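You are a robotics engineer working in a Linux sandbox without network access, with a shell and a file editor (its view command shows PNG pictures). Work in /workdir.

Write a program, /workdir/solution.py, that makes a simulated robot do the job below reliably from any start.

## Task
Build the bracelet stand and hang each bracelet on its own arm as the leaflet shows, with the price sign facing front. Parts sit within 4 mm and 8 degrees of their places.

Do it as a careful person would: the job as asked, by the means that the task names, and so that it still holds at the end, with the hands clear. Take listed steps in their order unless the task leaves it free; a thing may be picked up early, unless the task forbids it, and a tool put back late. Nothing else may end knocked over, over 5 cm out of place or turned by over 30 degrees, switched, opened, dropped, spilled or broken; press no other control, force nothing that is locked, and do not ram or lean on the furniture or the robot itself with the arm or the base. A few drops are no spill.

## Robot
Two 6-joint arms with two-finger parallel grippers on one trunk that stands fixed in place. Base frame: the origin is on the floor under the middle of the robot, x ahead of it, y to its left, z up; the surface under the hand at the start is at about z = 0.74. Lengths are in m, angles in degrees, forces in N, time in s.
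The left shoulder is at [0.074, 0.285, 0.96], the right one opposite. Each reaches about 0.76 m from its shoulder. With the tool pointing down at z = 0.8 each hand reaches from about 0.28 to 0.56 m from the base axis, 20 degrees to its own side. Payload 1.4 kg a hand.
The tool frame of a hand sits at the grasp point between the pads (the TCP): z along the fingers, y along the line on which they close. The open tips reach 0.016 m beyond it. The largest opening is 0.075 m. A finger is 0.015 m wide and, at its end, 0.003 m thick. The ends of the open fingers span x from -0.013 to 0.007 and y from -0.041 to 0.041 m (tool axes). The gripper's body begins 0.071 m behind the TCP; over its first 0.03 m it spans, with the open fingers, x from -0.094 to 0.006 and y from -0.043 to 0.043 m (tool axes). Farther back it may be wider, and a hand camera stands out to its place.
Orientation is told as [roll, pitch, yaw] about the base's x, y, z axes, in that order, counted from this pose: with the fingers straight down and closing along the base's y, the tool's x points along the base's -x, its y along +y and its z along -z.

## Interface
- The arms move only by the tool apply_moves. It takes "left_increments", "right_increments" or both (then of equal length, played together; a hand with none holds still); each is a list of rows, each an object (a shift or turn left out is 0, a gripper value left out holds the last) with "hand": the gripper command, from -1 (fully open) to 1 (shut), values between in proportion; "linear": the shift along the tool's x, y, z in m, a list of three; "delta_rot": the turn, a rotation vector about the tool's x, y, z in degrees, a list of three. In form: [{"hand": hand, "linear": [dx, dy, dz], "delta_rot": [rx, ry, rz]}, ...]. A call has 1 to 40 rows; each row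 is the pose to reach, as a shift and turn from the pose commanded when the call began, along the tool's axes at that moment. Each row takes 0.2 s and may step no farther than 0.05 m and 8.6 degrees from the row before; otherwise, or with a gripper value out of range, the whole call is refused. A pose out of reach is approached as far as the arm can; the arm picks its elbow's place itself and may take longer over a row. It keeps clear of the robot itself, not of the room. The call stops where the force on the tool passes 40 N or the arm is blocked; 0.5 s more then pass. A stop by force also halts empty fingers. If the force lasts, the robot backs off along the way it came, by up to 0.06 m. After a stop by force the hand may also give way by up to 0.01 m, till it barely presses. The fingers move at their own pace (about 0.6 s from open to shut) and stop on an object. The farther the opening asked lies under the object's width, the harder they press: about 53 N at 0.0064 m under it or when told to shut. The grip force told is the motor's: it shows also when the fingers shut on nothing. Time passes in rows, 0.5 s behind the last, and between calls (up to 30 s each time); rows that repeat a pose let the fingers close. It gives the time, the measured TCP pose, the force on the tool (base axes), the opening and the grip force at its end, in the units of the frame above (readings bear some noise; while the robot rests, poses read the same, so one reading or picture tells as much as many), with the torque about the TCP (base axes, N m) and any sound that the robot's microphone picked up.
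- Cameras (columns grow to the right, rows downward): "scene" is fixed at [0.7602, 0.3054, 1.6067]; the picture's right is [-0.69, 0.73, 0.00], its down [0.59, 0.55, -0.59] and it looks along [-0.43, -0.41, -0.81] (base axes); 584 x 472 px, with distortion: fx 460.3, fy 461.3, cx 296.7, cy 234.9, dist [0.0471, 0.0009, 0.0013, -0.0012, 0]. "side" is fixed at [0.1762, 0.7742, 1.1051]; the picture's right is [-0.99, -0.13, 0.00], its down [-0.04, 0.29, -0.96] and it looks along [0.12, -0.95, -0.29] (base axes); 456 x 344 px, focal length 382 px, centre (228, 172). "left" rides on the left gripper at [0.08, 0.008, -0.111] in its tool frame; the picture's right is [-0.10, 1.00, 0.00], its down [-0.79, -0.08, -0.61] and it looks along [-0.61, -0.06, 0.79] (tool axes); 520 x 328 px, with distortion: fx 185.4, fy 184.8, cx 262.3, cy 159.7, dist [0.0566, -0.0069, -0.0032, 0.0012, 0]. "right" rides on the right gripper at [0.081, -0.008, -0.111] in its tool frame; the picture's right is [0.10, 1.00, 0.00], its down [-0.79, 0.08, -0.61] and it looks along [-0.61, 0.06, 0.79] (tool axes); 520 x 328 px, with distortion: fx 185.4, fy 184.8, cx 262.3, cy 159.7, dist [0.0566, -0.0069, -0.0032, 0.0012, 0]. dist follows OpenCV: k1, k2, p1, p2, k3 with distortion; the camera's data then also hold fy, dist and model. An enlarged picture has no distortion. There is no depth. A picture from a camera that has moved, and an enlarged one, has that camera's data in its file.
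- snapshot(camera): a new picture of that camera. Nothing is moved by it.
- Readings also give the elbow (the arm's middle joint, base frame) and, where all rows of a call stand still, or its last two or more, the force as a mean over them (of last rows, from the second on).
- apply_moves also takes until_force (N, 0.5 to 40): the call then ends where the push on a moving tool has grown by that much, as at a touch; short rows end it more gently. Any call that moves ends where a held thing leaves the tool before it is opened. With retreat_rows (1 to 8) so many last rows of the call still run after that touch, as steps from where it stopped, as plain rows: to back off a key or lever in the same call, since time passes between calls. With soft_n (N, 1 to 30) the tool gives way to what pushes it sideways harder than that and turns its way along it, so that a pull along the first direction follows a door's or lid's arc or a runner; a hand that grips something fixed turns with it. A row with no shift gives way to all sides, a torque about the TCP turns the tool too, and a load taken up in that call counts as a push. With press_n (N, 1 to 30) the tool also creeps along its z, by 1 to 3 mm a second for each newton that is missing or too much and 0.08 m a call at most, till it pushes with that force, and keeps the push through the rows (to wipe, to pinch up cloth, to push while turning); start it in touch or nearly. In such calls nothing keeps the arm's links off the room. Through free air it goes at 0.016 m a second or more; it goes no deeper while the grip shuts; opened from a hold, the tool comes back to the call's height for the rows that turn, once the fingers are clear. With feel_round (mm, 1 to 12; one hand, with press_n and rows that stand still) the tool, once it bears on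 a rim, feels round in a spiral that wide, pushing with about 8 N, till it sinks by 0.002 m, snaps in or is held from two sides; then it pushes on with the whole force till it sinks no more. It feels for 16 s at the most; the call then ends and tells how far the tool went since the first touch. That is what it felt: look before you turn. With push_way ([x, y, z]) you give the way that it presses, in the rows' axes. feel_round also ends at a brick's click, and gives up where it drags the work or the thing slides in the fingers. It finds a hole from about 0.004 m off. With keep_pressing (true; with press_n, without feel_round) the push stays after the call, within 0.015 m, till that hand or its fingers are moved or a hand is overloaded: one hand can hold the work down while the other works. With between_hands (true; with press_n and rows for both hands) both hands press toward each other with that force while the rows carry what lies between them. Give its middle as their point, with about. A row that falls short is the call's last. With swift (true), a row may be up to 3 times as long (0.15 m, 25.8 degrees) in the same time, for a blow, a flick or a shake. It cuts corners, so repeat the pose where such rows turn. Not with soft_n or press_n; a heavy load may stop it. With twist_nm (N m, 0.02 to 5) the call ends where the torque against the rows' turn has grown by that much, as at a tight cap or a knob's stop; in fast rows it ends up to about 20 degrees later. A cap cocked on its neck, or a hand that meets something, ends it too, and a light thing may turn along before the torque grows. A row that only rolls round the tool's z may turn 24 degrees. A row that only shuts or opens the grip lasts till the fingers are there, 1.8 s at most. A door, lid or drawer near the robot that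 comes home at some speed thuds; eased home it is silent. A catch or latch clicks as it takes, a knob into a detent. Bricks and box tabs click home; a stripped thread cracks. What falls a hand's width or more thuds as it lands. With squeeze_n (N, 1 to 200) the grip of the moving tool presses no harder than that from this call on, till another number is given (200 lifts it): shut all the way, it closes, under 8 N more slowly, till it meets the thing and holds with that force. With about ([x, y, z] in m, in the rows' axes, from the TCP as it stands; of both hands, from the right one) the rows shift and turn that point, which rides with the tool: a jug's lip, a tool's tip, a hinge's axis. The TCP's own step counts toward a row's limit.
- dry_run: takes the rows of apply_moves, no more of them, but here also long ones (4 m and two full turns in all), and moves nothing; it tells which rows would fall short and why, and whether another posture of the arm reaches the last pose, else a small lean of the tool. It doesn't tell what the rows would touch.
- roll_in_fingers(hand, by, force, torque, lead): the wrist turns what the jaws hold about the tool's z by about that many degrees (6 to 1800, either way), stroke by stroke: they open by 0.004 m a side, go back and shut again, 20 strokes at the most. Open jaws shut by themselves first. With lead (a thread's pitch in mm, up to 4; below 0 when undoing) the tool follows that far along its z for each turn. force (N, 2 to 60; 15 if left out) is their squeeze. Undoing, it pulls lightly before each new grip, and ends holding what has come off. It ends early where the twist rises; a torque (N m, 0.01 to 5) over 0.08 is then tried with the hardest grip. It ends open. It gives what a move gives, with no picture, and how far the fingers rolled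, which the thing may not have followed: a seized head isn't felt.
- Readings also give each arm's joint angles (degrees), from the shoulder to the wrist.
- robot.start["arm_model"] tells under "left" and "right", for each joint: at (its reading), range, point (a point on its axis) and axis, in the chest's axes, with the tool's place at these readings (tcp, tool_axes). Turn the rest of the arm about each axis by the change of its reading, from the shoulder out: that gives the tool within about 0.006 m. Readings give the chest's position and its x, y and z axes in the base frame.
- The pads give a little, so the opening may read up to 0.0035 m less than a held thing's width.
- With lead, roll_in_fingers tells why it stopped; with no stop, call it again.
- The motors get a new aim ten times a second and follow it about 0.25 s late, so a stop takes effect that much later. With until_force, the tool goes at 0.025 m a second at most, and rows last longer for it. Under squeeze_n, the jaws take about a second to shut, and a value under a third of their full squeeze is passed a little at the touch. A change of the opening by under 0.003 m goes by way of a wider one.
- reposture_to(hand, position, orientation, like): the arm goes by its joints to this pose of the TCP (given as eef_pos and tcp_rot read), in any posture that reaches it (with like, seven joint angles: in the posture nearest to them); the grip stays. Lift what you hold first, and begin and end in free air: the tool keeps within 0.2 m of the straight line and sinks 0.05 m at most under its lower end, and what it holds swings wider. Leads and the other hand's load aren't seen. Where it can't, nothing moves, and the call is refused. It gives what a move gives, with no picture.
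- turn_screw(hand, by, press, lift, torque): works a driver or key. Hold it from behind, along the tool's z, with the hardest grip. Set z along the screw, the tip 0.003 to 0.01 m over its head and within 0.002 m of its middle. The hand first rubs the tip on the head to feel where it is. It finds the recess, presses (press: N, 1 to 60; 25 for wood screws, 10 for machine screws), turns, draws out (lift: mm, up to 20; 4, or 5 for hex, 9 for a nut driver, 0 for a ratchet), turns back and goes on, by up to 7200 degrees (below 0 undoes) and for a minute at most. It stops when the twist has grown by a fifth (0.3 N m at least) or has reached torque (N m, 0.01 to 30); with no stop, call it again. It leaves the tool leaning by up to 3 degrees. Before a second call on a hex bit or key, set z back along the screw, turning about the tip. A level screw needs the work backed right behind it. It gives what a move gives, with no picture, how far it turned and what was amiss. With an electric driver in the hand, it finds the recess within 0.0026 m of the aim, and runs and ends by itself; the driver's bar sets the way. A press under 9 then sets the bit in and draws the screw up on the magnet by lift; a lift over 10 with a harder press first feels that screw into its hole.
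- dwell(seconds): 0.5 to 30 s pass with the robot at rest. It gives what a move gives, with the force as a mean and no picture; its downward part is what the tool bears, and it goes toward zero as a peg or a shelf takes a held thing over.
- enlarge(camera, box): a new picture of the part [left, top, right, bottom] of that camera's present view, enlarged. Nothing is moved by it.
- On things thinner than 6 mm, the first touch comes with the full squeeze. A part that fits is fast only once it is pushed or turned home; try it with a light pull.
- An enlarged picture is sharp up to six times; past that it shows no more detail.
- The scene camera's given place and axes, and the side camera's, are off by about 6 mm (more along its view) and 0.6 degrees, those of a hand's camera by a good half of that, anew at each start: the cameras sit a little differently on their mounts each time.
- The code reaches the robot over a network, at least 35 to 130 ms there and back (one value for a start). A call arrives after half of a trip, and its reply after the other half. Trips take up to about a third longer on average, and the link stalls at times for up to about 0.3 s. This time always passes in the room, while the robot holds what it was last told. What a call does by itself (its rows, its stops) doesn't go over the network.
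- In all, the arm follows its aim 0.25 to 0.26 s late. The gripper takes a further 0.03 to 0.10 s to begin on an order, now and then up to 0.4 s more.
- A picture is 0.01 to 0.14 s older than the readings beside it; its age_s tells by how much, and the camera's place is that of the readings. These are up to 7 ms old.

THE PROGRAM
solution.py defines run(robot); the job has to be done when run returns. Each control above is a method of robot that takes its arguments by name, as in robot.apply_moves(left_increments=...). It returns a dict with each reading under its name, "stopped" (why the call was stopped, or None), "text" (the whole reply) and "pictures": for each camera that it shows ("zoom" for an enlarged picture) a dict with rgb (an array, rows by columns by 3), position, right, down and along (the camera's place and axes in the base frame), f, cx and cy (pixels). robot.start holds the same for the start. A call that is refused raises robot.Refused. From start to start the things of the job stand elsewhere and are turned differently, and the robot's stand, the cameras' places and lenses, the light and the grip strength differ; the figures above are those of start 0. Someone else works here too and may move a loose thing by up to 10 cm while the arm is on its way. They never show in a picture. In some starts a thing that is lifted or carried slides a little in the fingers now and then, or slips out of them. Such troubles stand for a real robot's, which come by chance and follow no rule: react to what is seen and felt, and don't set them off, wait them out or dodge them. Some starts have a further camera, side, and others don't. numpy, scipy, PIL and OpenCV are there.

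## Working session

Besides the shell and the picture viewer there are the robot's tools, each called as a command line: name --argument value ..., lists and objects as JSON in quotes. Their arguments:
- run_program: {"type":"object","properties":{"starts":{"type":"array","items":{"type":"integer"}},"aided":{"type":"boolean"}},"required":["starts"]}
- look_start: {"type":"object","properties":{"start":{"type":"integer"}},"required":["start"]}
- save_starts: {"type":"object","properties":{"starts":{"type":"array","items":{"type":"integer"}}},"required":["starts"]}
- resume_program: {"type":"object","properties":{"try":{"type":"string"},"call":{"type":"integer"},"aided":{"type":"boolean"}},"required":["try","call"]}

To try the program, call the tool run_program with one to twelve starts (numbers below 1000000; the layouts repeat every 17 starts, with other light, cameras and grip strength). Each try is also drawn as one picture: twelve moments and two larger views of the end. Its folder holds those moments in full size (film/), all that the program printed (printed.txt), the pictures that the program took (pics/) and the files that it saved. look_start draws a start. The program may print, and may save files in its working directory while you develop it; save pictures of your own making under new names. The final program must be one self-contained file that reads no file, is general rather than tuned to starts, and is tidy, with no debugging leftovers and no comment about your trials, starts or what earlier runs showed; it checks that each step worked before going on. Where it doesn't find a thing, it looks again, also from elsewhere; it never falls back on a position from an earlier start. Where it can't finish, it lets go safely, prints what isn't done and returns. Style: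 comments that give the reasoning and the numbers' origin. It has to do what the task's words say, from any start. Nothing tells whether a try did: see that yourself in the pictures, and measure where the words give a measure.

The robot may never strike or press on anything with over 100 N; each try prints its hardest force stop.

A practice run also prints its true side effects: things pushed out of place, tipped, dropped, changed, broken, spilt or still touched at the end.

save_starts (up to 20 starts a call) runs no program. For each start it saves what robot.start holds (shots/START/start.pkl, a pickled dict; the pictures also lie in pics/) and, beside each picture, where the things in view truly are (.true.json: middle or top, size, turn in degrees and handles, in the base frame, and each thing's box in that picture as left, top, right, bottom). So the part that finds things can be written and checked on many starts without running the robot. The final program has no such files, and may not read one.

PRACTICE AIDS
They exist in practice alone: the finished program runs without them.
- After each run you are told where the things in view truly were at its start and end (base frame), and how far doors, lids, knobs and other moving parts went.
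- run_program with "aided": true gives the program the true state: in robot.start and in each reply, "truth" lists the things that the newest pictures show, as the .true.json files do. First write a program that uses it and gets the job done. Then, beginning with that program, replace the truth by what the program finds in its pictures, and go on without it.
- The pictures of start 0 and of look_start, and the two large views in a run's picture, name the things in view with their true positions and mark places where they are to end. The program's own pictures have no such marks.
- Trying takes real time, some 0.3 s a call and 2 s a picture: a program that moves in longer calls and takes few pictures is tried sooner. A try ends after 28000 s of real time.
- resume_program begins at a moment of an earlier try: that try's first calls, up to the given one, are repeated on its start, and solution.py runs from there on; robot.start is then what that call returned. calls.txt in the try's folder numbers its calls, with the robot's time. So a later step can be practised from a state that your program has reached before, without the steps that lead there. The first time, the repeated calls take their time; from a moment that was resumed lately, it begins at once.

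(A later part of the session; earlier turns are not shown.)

```bash
cd /workdir; ls; wc -l src/*; cat src/a_geometry.py src/b_shapes.py
```

```text
__pycache__
data
dev
pics
runs
shots
solution.py
src
start0
v
  212 src/a_geometry.py
  320 src/b_shapes.py
  485 src/c_world.py
  139 src/d_finding.py
  232 src/e_moving.py
  127 src/f_looking.py
  203 src/g_planning.py
  185 src/h_skills.py
   84 src/i_job.py
 1987 total
"""Builds the bracelet stand and hangs the bracelets as its leaflet shows.

The arms know their own place only to some millimetres and degrees, and the joints of the stand leave
0.3 mm of play a side, so everything is done by sight:
  * One Kalman filter holds the poses of all things, the arms' joint errors and the cameras' mounts.
    Every picture corrects it by matching the edges of the things' known shapes.
  * A planner samples grasps that suit both the picking and the placing, and passes a part from hand
    to hand where no single grasp does.
  * The motion layer takes the joints' friction out of small moves.
Lengths are in metres and angles in degrees; only twists (shift, turn) hold radians.
"""
from collections import namedtuple
from functools import cached_property

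import cv2
import numpy as np
from scipy.linalg import eigh
from scipy.ndimage import gaussian_filter1d, maximum_filter
from scipy.spatial import ConvexHull
from scipy.spatial.distance import cdist
from scipy.spatial.transform import Rotation

TABLE = 0.74
EYE, UP = np.eye(4), np.array([0, 0, 1.0])
RANDOM = np.random.default_rng(0)
norm, uniform, choice = np.linalg.norm, RANDOM.uniform, RANDOM.choice


# ---------------------------------------------------------------------------------------------- poses
# A pose is a 4x4 matrix. These helpers also take arrays and then give stacks of poses.

def at(x=0.0, y=0.0, z=0.0):
    x, y, z = np.broadcast_arrays(x, y, z)
    T = np.empty(x.shape + (4, 4))
    T[...] = EYE
    T[..., 0, 3], T[..., 1, 3], T[..., 2, 3] = x, y, z
    return T


def turn(axis, degrees):
    a = np.radians(degrees)
    i, j = (axis + 1) % 3, (axis + 2) % 3
    T = at(np.zeros(np.shape(a)))
    T[..., i, i] = T[..., j, j] = np.cos(a)
    T[..., j, i] = np.sin(a)
    T[..., i, j] = -np.sin(a)
    return T


def rx(degrees):
    return turn(0, degrees)


def ry(degrees):
    return turn(1, degrees)


def rz(degrees):
    return turn(2, degrees)


def inv(T):
    U = np.zeros(T.shape)
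    U[..., :3, :3] = T[..., :3, :3].swapaxes(-1, -2)
    U[..., :3, 3:] = -U[..., :3, :3] @ T[..., :3, 3:]
    U[..., 3, 3] = 1
    return U


def apply(T, points):
    return np.asarray(points) @ T[..., :3, :3].swapaxes(-1, -2) + T[..., None, :3, 3]


def chain(*sets):
    """All products of one pose from each set."""
    out = EYE[None]
    for s in sets:
        out = (out[:, None] @ np.reshape(s, (1, -1, 4, 4))).reshape(-1, 4, 4)
    return out


def from_twist(v):
    T = at(*v[:3])
    T[:3, :3] = cv2.Rodrigues(np.array(v[3:], float))[0]
    return T


def to_twist(T):
    return np.r_[T[:3, 3], Rotation.from_matrix(T[:3, :3]).as_rotvec()]


def adjoint(T):
    """Carries a twist from the axes of T into those of its parent."""
    A = np.zeros((6, 6))
    A[:3, :3] = A[3:, 3:] = T[:3, :3]
    A[:3, 3:] = np.cross(T[:3, 3], T[:3, :3].T).T
    return A


def gap(A, B):
    """Distance and angle between two poses."""
    cos = ((A[..., :3, :3] * B[..., :3, :3]).sum((-1, -2)) - 1) / 2
    return norm(A[..., :3, 3] - B[..., :3, 3], axis=-1), np.degrees(np.arccos(np.clip(cos, -1, 1)))


def line(A, B, step):
    """Poses along the straight way from A (left out) to B."""
    v = to_twist(inv(A) @ B)
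    n = int(max(norm(v[:3]), 0.2 * norm(v[3:])) / step) + 1
    return np.array([A @ from_twist(v * i / n) for i in range(1, n + 1)])


def spread(shift, degrees):
    """Covariance of a twist; each argument is one standard deviation or three."""
    return np.diag(np.r_[shift * np.ones(3), np.radians(degrees) * np.ones(3)] ** 2)


DOWN = ry(180)


def tool(x, y, z, yaw=0.0, tilt=0.0):
    """Tool pose with the fingers tilted from straight down toward the heading yaw."""
    return at(x, y, z) @ rz(yaw) @ ry(-np.asarray(tilt)) @ DOWN


# ----------------------------------------------------------------------------------------- kinematics
# Link lengths and ranges are those of robot.start["arm_model"]. The joints are yaw, shoulder, elbow,
# wrist pitch, wrist swing and roll, counted alike for both arms.

SIDES = {"left": 1, "right": -1}
UPPER_ARM, FOREARM, FOREARM_BEND = 0.264, np.hypot(0.245, 0.06), np.degrees(np.arctan2(0.06, 0.245))
WRIST, TCP = 0.074, np.array([0.044, 0.0, 0.1663])
# The elbow is kept from its stretched position and the swing from the wrist's singular one.
LOW = np.array([-115, -86, 27, -85, -76, -115.0])
HIGH = np.array([115, 115, 172, 85, 76, 115.0])
JOINT_AXES = np.array([[0, 0, 1], [0, 1, 0], [0, 1, 0], [0, 1, 0], [-1, 0, 0], [0, 0, -1.0]])


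def links(side, q):
    """The frames behind each of the six joints, and the tool's."""
    q = np.moveaxis(q, -1, 0)
    frames = [at(0.06, 0.3 * side, 0.96) @ rz(q[0])]
    for step in (at(0.02) @ ry(q[1]), at(z=UPPER_ARM) @ ry(q[2] - 90), at(0.245, 0, 0.06) @ ry(q[3] - 90),
                 at(z=-WRIST) @ rx(-q[4]), rz(-q[5]), DOWN @ at(*TCP)):
        frames.append(frames[-1] @ step)
    return frames


def forward(side, q):
    return links(side, q)[-1]


def inverse(side, T):
    """Joint angles for tool poses; NaN where a pose is too far."""
    R = T[..., :3, :3]
    w = T[..., :3, 3] - R @ TCP - [0.06, 0.3 * side, 0.96]
    yaw = np.arctan2(w[..., 1], w[..., 0])
    outward = np.stack([np.cos(yaw), np.sin(yaw), 0 * yaw], -1)
    across = np.stack([-np.sin(yaw), np.cos(yaw), 0 * yaw], -1)
    tilt = np.arctan2((R[..., 2] * outward).sum(-1), -R[..., 2, 2])
    swing = -np.arcsin(np.clip((R[..., 2] * across).sum(-1), -1, 1))
    roll = np.arctan2((R[..., 0] * across).sum(-1), (R[..., 1] * across).sum(-1))
    r = np.hypot(w[..., 0], w[..., 1]) - 0.02 - WRIST * np.sin(tilt)
    h = w[..., 2] + WRIST * np.cos(tilt)
    cos = (r * r + h * h - UPPER_ARM ** 2 - FOREARM ** 2) / (2 * UPPER_ARM * FOREARM)
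    bend = np.arccos(np.where(abs(cos) <= 1, cos, np.nan))
    shoulder = np.arctan2(r, h) - np.arctan2(FOREARM * np.sin(bend), UPPER_ARM + FOREARM * cos)
    elbow = bend + np.radians(FOREARM_BEND)
    return np.degrees(np.stack([yaw, shoulder, elbow, np.pi - tilt - shoulder - elbow, swing, roll], -1))


def headroom(q):
    """Degrees left to the nearest end of a joint's range."""
    return np.nan_to_num(np.minimum(q - LOW, HIGH - q).min(-1), nan=-99)


def jacobian(side, q):
    """Twists of the six joints in the base frame, per radian, as columns."""
    frames = np.array(links(side, q)[:6])
    axes = (frames[:, :3, :3] @ JOINT_AXES[..., None])[..., 0]
    return np.c_[np.cross(frames[:, :3, 3], axes), axes].T


# Balls (x, y, z, radius) that fill the arm, by link. The sizes were measured in pictures of the robot.
ARM_BALLS = {
    1: [(0, 0, z, 0.042) for z in (0.07, 0.12, 0.17, 0.22)],
    2: [(0, 0, 0, 0.048), (0.05, 0, 0.05, 0.042), (0.1, 0, 0.06, 0.038), (0.15, 0, 0.06, 0.038),
        (0.2, 0, 0.06, 0.038), (0.245, 0, 0.06, 0.044)],
    3: [(0.04, 0, -0.03, 0.04), (0.05, 0, -0.074, 0.034), (0.078, 0, -0.074, 0.036), (0, 0, -0.074, 0.034)],
    6: [(-0.044, 0, -0.11, 0.033), (-0.044, 0, -0.14, 0.033), (-0.08, 0, -0.098, 0.02),  # motors
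        (0.088, 0, -0.121, 0.027), (0.05, 0, -0.126, 0.014), (0.025, 0, -0.128, 0.013),  # camera and its rod
        (0.0, 0, -0.13, 0.013)]
       + [(x, y, -0.077, 0.016) for x in (-0.082, -0.057, -0.032, -0.007) for y in (-0.03, 0, 0.03)]
       + [(x, 0, -0.066, 0.011) for x in (-0.036, -0.02, -0.004)],
}
# A finger is a triangular plate that thickens toward its root; y counts outward from its pad.
FINGER_BALLS = np.array([(x, y, z, r) for z, y, r, xs in (
    (0.0135, 0.001, 0.0027, (-0.002, 0.0045)), (0.007, 0.002, 0.004, (-0.009, -0.003, 0.0032)),
    (-0.001, 0.004, 0.005, (-0.016, -0.007, 0.002)), (-0.011, 0.007, 0.007, (-0.024, -0.012, 0.0)),
    (-0.024, 0.010, 0.0095, (-0.038, -0.02, -0.003)), (-0.04, 0.014, 0.012, (-0.062, -0.044, -0.025, -0.006)),
    (-0.06, 0.02, 0.017, (-0.047, -0.028, -0.009)), (-0.056, 0.014, 0.013, (-0.091, -0.07))) for x in xs])
RADII = np.r_[[b[3] for balls in ARM_BALLS.values() for b in balls], FINGER_BALLS[:, 3], FINGER_BALLS[:, 3]]
FINGERS = slice(-2 * len(FINGER_BALLS), None)
HAND = slice(FINGERS.start - len(ARM_BALLS[6]), None)
PALM = slice(HAND.start, FINGERS.start)
FULL_OPEN = 0.075


def arm_balls(side, q, opening):
    frames = links(side, q)
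    fingers = [apply(frames[6] @ at(y=s * opening / 2), FINGER_BALLS[:, :3] * [1, s, 1]) for s in (1, -1)]
    return np.concatenate([apply(frames[k], np.array(b)[:, :3]) for k, b in ARM_BALLS.items()] + fingers, -2)


# --------------------------------------------------------------------------------------------- shapes

class Solid:
    """A convex piece of a thing. For collisions it counts as its box, or as a drum about an axis."""

    def __init__(self, corners, paint=None, axis=None):
        self.corners = V = np.asarray(corners, float)
        self.paint, self.axis, self.pieces = paint, axis, [V]
        self.middle, self.half = (V.max(0) + V.min(0)) / 2, (V.max(0) - V.min(0)) / 2
        hull = ConvexHull(V)
        normals = hull.equations[:, :3]
        edges = np.array([(face[k - 1], face[k - 2], f, g) for f, face in enumerate(hull.simplices)
                          for k, g in enumerate(hull.neighbors[f]) if g > f and normals[f] @ normals[g] < 1 - 1e-7])
        self.edges = np.stack([V[edges[:, 0]], V[edges[:, 1]], np.tile(V.mean(0), (len(edges), 1))], 1)
        self.normals = normals[edges[:, 2:]]
        self.crease = self.normals.prod(1).sum(1) < 0.5
        self.planes = np.unique(hull.equations.round(7), axis=0)

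    def keep_edges(self, keep):
        self.edges, self.normals, self.crease = self.edges[keep], self.normals[keep], self.crease[keep]

    def interior(self):
        """Random points well inside."""
        points = RANDOM.dirichlet(np.full(len(self.corners), 1.5 / len(self.corners)), 600) @ self.corners
        depth = -(points @ self.planes[:, :3].T + self.planes[:, 3]).max(1)
        return points[depth > min(0.0045, depth.max() / 2)]

    def outline(self, eye):
        """The edges that show from the eye: the silhouette and the sharp creases."""
        facing = ((eye - self.edges[:, :1]) * self.normals).sum(2) > 0
        return self.edges[(facing[:, 0] != facing[:, 1]) | (self.crease & facing[:, 0])]

    def hides(self, points, eye, grow):
        depth = points @ self.planes[:, :3].T + self.planes[:, 3] - grow
        slope = (eye - points) @ self.planes[:, :3].T
        cross = -depth / np.where(slope == 0, 1e-12, slope)
        return np.where(slope < 0, cross, 0).max(1) < np.where(slope >= 0, cross, 1).min(1)

    def distance(self, points):
        d = abs(points - self.middle)
        if self.axis is None:
            d -= self.half
        else:
            a = self.axis
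            d = np.stack([np.hypot(d[:, a - 1], d[:, a - 2]) - self.half[a - 1], d[:, a] - self.half[a]], 1)
        return norm(np.maximum(d, 0), axis=1) + np.minimum(d.max(1), 0)


def behind_balls(points, eye, centres, radii):
    """Whether a ball lies between each point and the eye."""
    rays, centres = points - eye, centres - eye
    lengths = norm(rays, axis=1, keepdims=True)
    along = (rays / lengths) @ centres.T
    chord = radii ** 2 - (centres ** 2).sum(1) + along ** 2
    return ((chord > 0) & (along > 0) & (along - np.sqrt(abs(chord)) < lengths)).any(1)


class Beads:
    """A bracelet: a ring of beads about the y axis."""
    COUNT, CIRCLE, BEAD = 20, 0.0345, 0.0055

    def __init__(self, paint):
        self.paint = paint
        self.centres = (ry(np.arange(self.COUNT) * 360 / self.COUNT) @ at(z=self.CIRCLE))[:, :3, 3]
        self.corners = np.vstack([self.centres * (1 + self.BEAD / self.CIRCLE) + [0, s * self.BEAD, 0] for s in (-1, 1)])
        self.pieces = self.centres[:, None] + self.BEAD * np.vstack([np.eye(3), -np.eye(3)])

    def interior(self):
        return self.centres

    def outline(self, eye):
        u = np.cross(eye - self.centres, [0.3, 0.5, 0.8])
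        v = np.cross(eye - self.centres, u)
        a = np.linspace(0, 2 * np.pi, 25)[:, None, None]
        rim = self.centres + self.BEAD * (np.cos(a) * u / norm(u, axis=1)[:, None]
                                          + np.sin(a) * v / norm(v, axis=1)[:, None])
        edges = np.stack([rim[:-1], rim[1:], 0 * rim[1:] + self.centres], 2).reshape(-1, 3, 3)
        # One bead hardly shows against another.
        return edges[~self.hides(2 * edges[:, 0] - eye, eye, -0.0002)]

    def hides(self, points, eye, grow):
        return behind_balls(points, eye, self.centres, self.BEAD + grow)

    def distance(self, points):
        return np.hypot(np.hypot(points[:, 0], points[:, 2]) - self.CIRCLE, points[:, 1]) - self.BEAD


def rectangle(width, depth, z, x=0.0, y=0.0):
    return [(x + i * width / 2, y + j * depth / 2, z) for i, j in ((1, 1), (-1, 1), (-1, -1), (1, -1))]


def circle(radius, z, x=0.0, y=0.0):
    a = np.arange(28) * 2 * np.pi / 28
    return list(zip(x + 1.004 * radius * np.cos(a), y + 1.004 * radius * np.sin(a), z + 0 * a))


def box(width, depth, bottom, top, paint=None, x=0.0, y=0.0):
    return Solid(rectangle(width, depth, bottom, x, y) + rectangle(width, depth, top, x, y), paint)


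def lathed(profile, paint, axis=2):
    return Solid(np.roll(sum((circle(r, z) for r, z in profile), []), axis - 2, 1), paint, axis)


class Shape:
    """What a kind of thing looks like, how it may lie and, for a part, how it can be held.

    marks: outlines of holes, counter-clockwise seen from outside.
    rests: its poses on a level surface, the one in which it is laid out first.
    turns: the turns that leave it the same.
    balls: (x, y, z, radius) that fill it, to keep it clear of things while it is carried.
    draw: a function that draws random grasps as families of (hand poses, width, costs).
    weight: in N, as the arm's sag tells it.
    """

    def __init__(self, solids, marks=(), rests=(EYE,), turns=(EYE,), balls=(), draw=None, weight=0.1):
        self.solids, self.rests, self.turns, self.weight = solids, np.array(rests), np.array(turns), weight
        self.marks, self.balls, self.draw = [np.array(m) for m in marks], np.array(balls), draw
        self.corners = np.vstack([s.corners for s in solids])
        self.middle = (self.corners.max(0) + self.corners.min(0)) / 2
        self.radius = norm(self.corners - self.middle, axis=1).max()

    def outline(self, eye):
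        """Rows of (start, end, a point inside) for the edges that may show from the eye."""
        edges = [s.outline(eye) for s in self.solids]
        edges += [np.stack([m, np.roll(m, 1, 0), 0 * m + m.mean(0)], 1) for m in self.marks
                  if np.cross(m[1] - m[0], m[2] - m[1]) @ (eye - m[0]) > 0]
        return np.vstack(edges)

    def hides(self, points, eye, grow=-2e-4):
        """Whether the shape, grown by so much, lies between each point and the eye."""
        hidden = np.zeros(len(points), bool)
        near = np.flatnonzero(behind_balls(points, eye, self.middle[None], self.radius + abs(grow)))
        for solid in self.solids if len(near) else ():
            hidden[near] |= solid.hides(points[near], eye, grow)
        return hidden

    def distance(self, points):
        return np.min([s.distance(points.reshape(-1, 3)) for s in self.solids], 0).reshape(points.shape[:-1])

    @cached_property
    def spots(self):
        """Some twenty points (paint, place) spread through the shape."""
        spots = [(s.paint, p) for s in self.solids for p in s.interior()]
        places, chosen = np.array([p for _, p in spots]), [0]
        while len(chosen) < 20:
            chosen.append(cdist(places, places[chosen]).min(1).argmax())
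        return [spots[i] for i in chosen]

    def grasps(self, count):
        """Random grasps (hand poses in the part's frame, widths, costs) that keep the part off the palm."""
        families = self.draw(count)
        poses = np.vstack([f[0] for f in families])
        widths, costs = (np.concatenate([f[k] * np.ones(len(f[0])) for f in families]) for k in (1, 2))
        palm = np.array(ARM_BALLS[6])
        free = (self.distance(apply(poses, palm[:, :3])) - palm[:, 3]).min(1) > 0.006
        return poses[free], widths[free], costs[free]


TIP = 0.016


def pinch(T, depth=0.009):
    """Grasps that close along the y of T on its origin, the tips reaching depth past it along -z."""
    return T @ DOWN @ at(0.001, 0, depth - TIP)


def around(step):
    return np.arange(-180.0, 180, step)


# All sizes below were measured by fitting the shapes to enlarged pictures.
TENON, BASE_TOP, BAR_HALF = 0.018, 0.026, 0.0165


def post_shape(length):
    def tenon(end, inward):
        return Solid(rectangle(0.011, 0.011, end) + rectangle(0.014, 0.014, end + inward * 0.0015)
                     + rectangle(0.014, 0.014, end + inward * TENON), "wood")

    def draw(n):
        spot = at(z=uniform(0.029, length - 0.029, n))
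        return [(pinch(spot @ rz(choice(around(90), n)) @ ry(uniform(-180, 180, n)), 0.011), 0.024, 0.0)]

    return Shape([box(0.0236, 0.0236, TENON, length - TENON, "wood"), tenon(0, 1), tenon(length, -1)],
                 rests=[EYE, at(-length / 2, 0, 0.012) @ ry(90)],
                 turns=chain([EYE, at(z=length) @ rx(180)], rz(around(90))), draw=draw, weight=5.6 * (length - 0.023),
                 balls=[(0, 0, z, 0.015) for z in np.linspace(0.012, length - 0.012, int(length / 0.015))])


def bar_shape():
    def draw(n):
        # The block's flat sides set the bar straight in the hand and take a push best; the farther out on
        # an arm, the more easily the bar pivots between the pads.
        m = n // 4
        on_block = pinch(at(z=0.002) @ rz(choice([0, 180], m)) @ ry(uniform(-50, 50, m) + choice([0, 0, 180], m)))
        x, depth = uniform(0.026, 0.075, n) * choice([-1, 1], n), uniform(0.003, 0.01, n)
        on_arm = pinch(at(x) @ rx(uniform(-1, 1, n) * choice([60, 180], n)) @ rz(choice([0, 180], n))
                       @ ry(uniform(-70, 70, n)), depth)
        # The finger's plate must not reach over the block, which stands out from the linen.
        corners = apply(inv(on_arm) @ at(np.sign(x) * 0.014), [(0, y, z) for y in (-0.0165, 0.0165)
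                                                                 for z in (-0.0165, 0.0165)])
        ok = ~((corners[..., 0] < 0.009) & (corners[..., 2] < 0.018)
               & (corners[..., 0] > corners[..., 2] - 0.023)).any(1)
        return [(on_block, 0.033, 0.0), (on_arm[ok], 0.031, (0.4 + 15 * abs(x) + 0.003 / depth)[ok])]

    arms = [lathed([(0.0155, s * 0.014), (0.0155, s * 0.083), (0.0146, s * 0.0851), (0.0125, s * 0.086)], "linen", 0)
            for s in (-1, 1)]
    return Shape([box(0.028, 0.033, -BAR_HALF, BAR_HALF, "wood")] + arms,
                 rests=[at(z=BAR_HALF)], turns=rz([0, 180]), draw=draw, weight=0.7,
                 balls=[(x, 0, 0, 0.018) for x in np.linspace(-0.074, 0.074, 11)] + [(0, 0, 0, 0.023)])


def cone_shape():
    def draw(n):
        # The collar gives the pads a line to bear on, the taper hardly more than a point.
        def at_height(z):
            return pinch(at(z=z) @ rz(uniform(-180, 180, n // 2)) @ ry(uniform(-140, 140, n // 2)))
        z = uniform(0.038, 0.06, n // 2)
        return [(at_height(0.0245), 0.028, 0.0), (at_height(z), 0.035 - 0.33 * z, 30 * z)]

    return Shape([lathed([(0.014, 0.012), (0.014, 0.024)], "wood"),
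                  lathed([(0.0125, 0.024), (0.0047, 0.0705), (0.0035, 0.0717)], "linen"),
                  lathed([(0.004, 0), (0.005, 0.001), (0.005, 0.012)], "wood")],
                 rests=[EYE, at(-0.03, 0, 0.0185) @ ry(101)], turns=rz(around(12)), draw=draw,
                 balls=[(0, 0, z, r) for z, r in ((0.005, 0.006), (0.019, 0.015), (0.036, 0.012), (0.05, 0.009),
                                                   (0.064, 0.008))])


def sign_shape():
    def draw(n):
        # Held by its faces only, since a card buckles when squeezed edge to edge. Its play in the rack
        # and the soft wrist let it be taken somewhat askew, which gains reach.
        x, askew = uniform(-0.027, 0.027, n), uniform(-12, 12, n) * choice([0, 0, 1], n)
        spot = at(x, 0, uniform(0.025, 0.041, n)) @ rx(askew)
        return [(pinch(spot @ rz(choice([0, 180], n)) @ ry(uniform(-180, 180, n))), 0.003,
                 25 * abs(x) + abs(askew) / 3)]

    return Shape([box(0.07, 0.003, 0, 0.05, "linen")], draw=draw,
                 rests=[EYE, at(0, -0.025, 0.0015) @ rx(-90), at(0, 0.025, 0.0015) @ rx(90)],
                 balls=[(x, 0, z, 0.007) for x in np.linspace(-0.03, 0.03, 6) for z in np.linspace(0.005, 0.045, 4)])


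def bracelet_shape(colour):
    beads = Beads(colour)
    steps = around(360 / Beads.COUNT)

    def draw(n):
        # Pinching two neighbouring beads along the ring's axis leaves the hole free for the bar.
        between = ry(choice(steps, n) + 180 / Beads.COUNT) @ at(z=Beads.CIRCLE)
        lean = uniform(-55, 55, n)
        return [(pinch(between @ rz(choice([0, 180], n)) @ ry(lean), 0.007), 0.011, (lean / 50) ** 2)]

    return Shape([beads], rests=[at(z=0.046), at(z=Beads.BEAD) @ rx(90)], turns=chain(rz([0, 180]), ry(steps)),
                 balls=np.c_[beads.centres, np.full(Beads.COUNT, 0.006)], draw=draw, weight=0.35)


# The stand's frame has its front toward -y, so +x is the right in the leaflet's pictures.
POSTS = {"short post": (0.0895, -0.046), "medium post": (0.1445, 0.029), "tall post": (0.1995, 0.104)}
CONE_HOLE, SIGN_SLOT, SIGN_DEPTH = (0.055, -0.109), (-0.045, -0.109), 0.01
# The rack's holes, as the poses of what stands in them.
RACK_SEATS = {"cone": [at(0.065, -0.068, 0.012)], "sign": [at(-0.04, -0.068, 0.024 - SIGN_DEPTH)],
              **{post: at([-0.07, 0, 0.07], 0, 0.024 - TENON) for post in POSTS}}
# Where the leaflet hangs each bracelet, in the order of its steps 5 and 6: post and place along the bar.
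BRACELETS = {"pink": ("tall post", 0.052), "blue": ("tall post", -0.052),
             "black": ("medium post", 0.052), "green": ("medium post", -0.052),
             "orange": ("short post", 0.052), "red": ("short post", -0.052)}

FINGERTIP = Solid([(x, y, 0.0155) for x in (0.0059, -0.0051) for y in (0, 0.003)]
                  + [(0.0049, 0, -0.0165), (-0.0321, 0, -0.0165), (0.0049, 0.0095, -0.0165)])
FINGERTIP.crease[:] = False

# Where the base meets the table its edges are lost in shadow, so they are not matched.
SLAB = box(0.2, 0.26, 0, BASE_TOP, "wood")
SLAB.keep_edges(SLAB.edges[:, :2, 2].max(1) > 0)

SHAPES = {name: post_shape(length) for name, (length, _) in POSTS.items()}
SHAPES.update({colour: bracelet_shape(colour) for colour in BRACELETS})
SHAPES.update(
    bar=bar_shape(), cone=cone_shape(), sign=sign_shape(),
    base=Shape([SLAB],
               [rectangle(0.0146, 0.0146, BASE_TOP, 0, y) for _, y in POSTS.values()]
               + [circle(0.0054, BASE_TOP, *CONE_HOLE), rectangle(0.0712, 0.0042, BASE_TOP, *SIGN_SLOT)]),
    rack=Shape([box(0.22, 0.117, 0, 0.024, "dark", y=-0.033)],
               [rectangle(0.015, 0.015, 0.024), circle(0.0055, 0.024, 0.065, -0.068)]),
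    # The part of a holder that one bracelet stands in.
    slot=Shape([box(0.072, 0.05, 0, 0.006, "tray")]
               + [box(0.072, 0.0037, 0.006, 0.029, "tray", y=y) for y in (-0.0085, 0.0085)]),
    carton=Shape([box(0.1, 0.175, 0, 0.09, "tray")]),
    # The leaflet is an A3 sheet that leans back from its lower edge.
    leaflet=Shape([Solid(apply(ry(-60), rectangle(0.297, 0.42, 0, 0.152) + rectangle(0.297, 0.42, -0.002, 0.152)),
                         "linen")]),
    fingertip=Shape([FINGERTIP]),
    # A finger and the palm, in the tool's frame, with the finger's pad at y = 0.
    finger=Shape([FINGERTIP,
                  Solid([(x, y, z) for z, back, thick in ((-0.016, -0.034, 0.012), (-0.055, -0.1, 0.03))
                         for x in (0.007, back) for y in (0, thick)]),
                  box(0.051, 0.075, -0.072, -0.057, x=-0.02, y=-0.003)]),
    palm=Shape([box(0.1, 0.086, -0.087, -0.068, x=-0.044), box(0.06, 0.06, -0.2, -0.087, x=-0.044)]),
    # The robot's own crossbar and mast.
    trunk=Shape([box(0.24, 0.9, 0.805, 0.878, x=0.04), box(0.07, 0.07, 0.878, 1.8, x=-0.047)]
                + [box(0.08, 0.08, 0.878, 0.93, x=0.06, y=y) for y in (-0.3, 0.3)]))


def clearance(points, radii, obstacles, far=0.03):
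    """Least gap, up to far, between each set of balls and the table or any (shape, pose) obstacle."""
    room = np.minimum(points[..., 2] - TABLE - radii, far)
    low, high = points.min((0, 1)), points.max((0, 1))
    for shape, T in obstacles:
        middle = T[:3, :3] @ shape.middle + T[:3, 3]
        if norm(middle - np.clip(middle, low, high)) > shape.radius + 0.05 + far:
            continue
        offset = points - middle
        near = np.einsum("ijk,ijk->ij", offset, offset) < (shape.radius + far + radii) ** 2
        if near.any():
            gaps = shape.distance(apply(inv(T), points[near])) - np.broadcast_to(radii, near.shape)[near]
            room[near] = np.minimum(room[near], gaps)
    return room.min(1)
```

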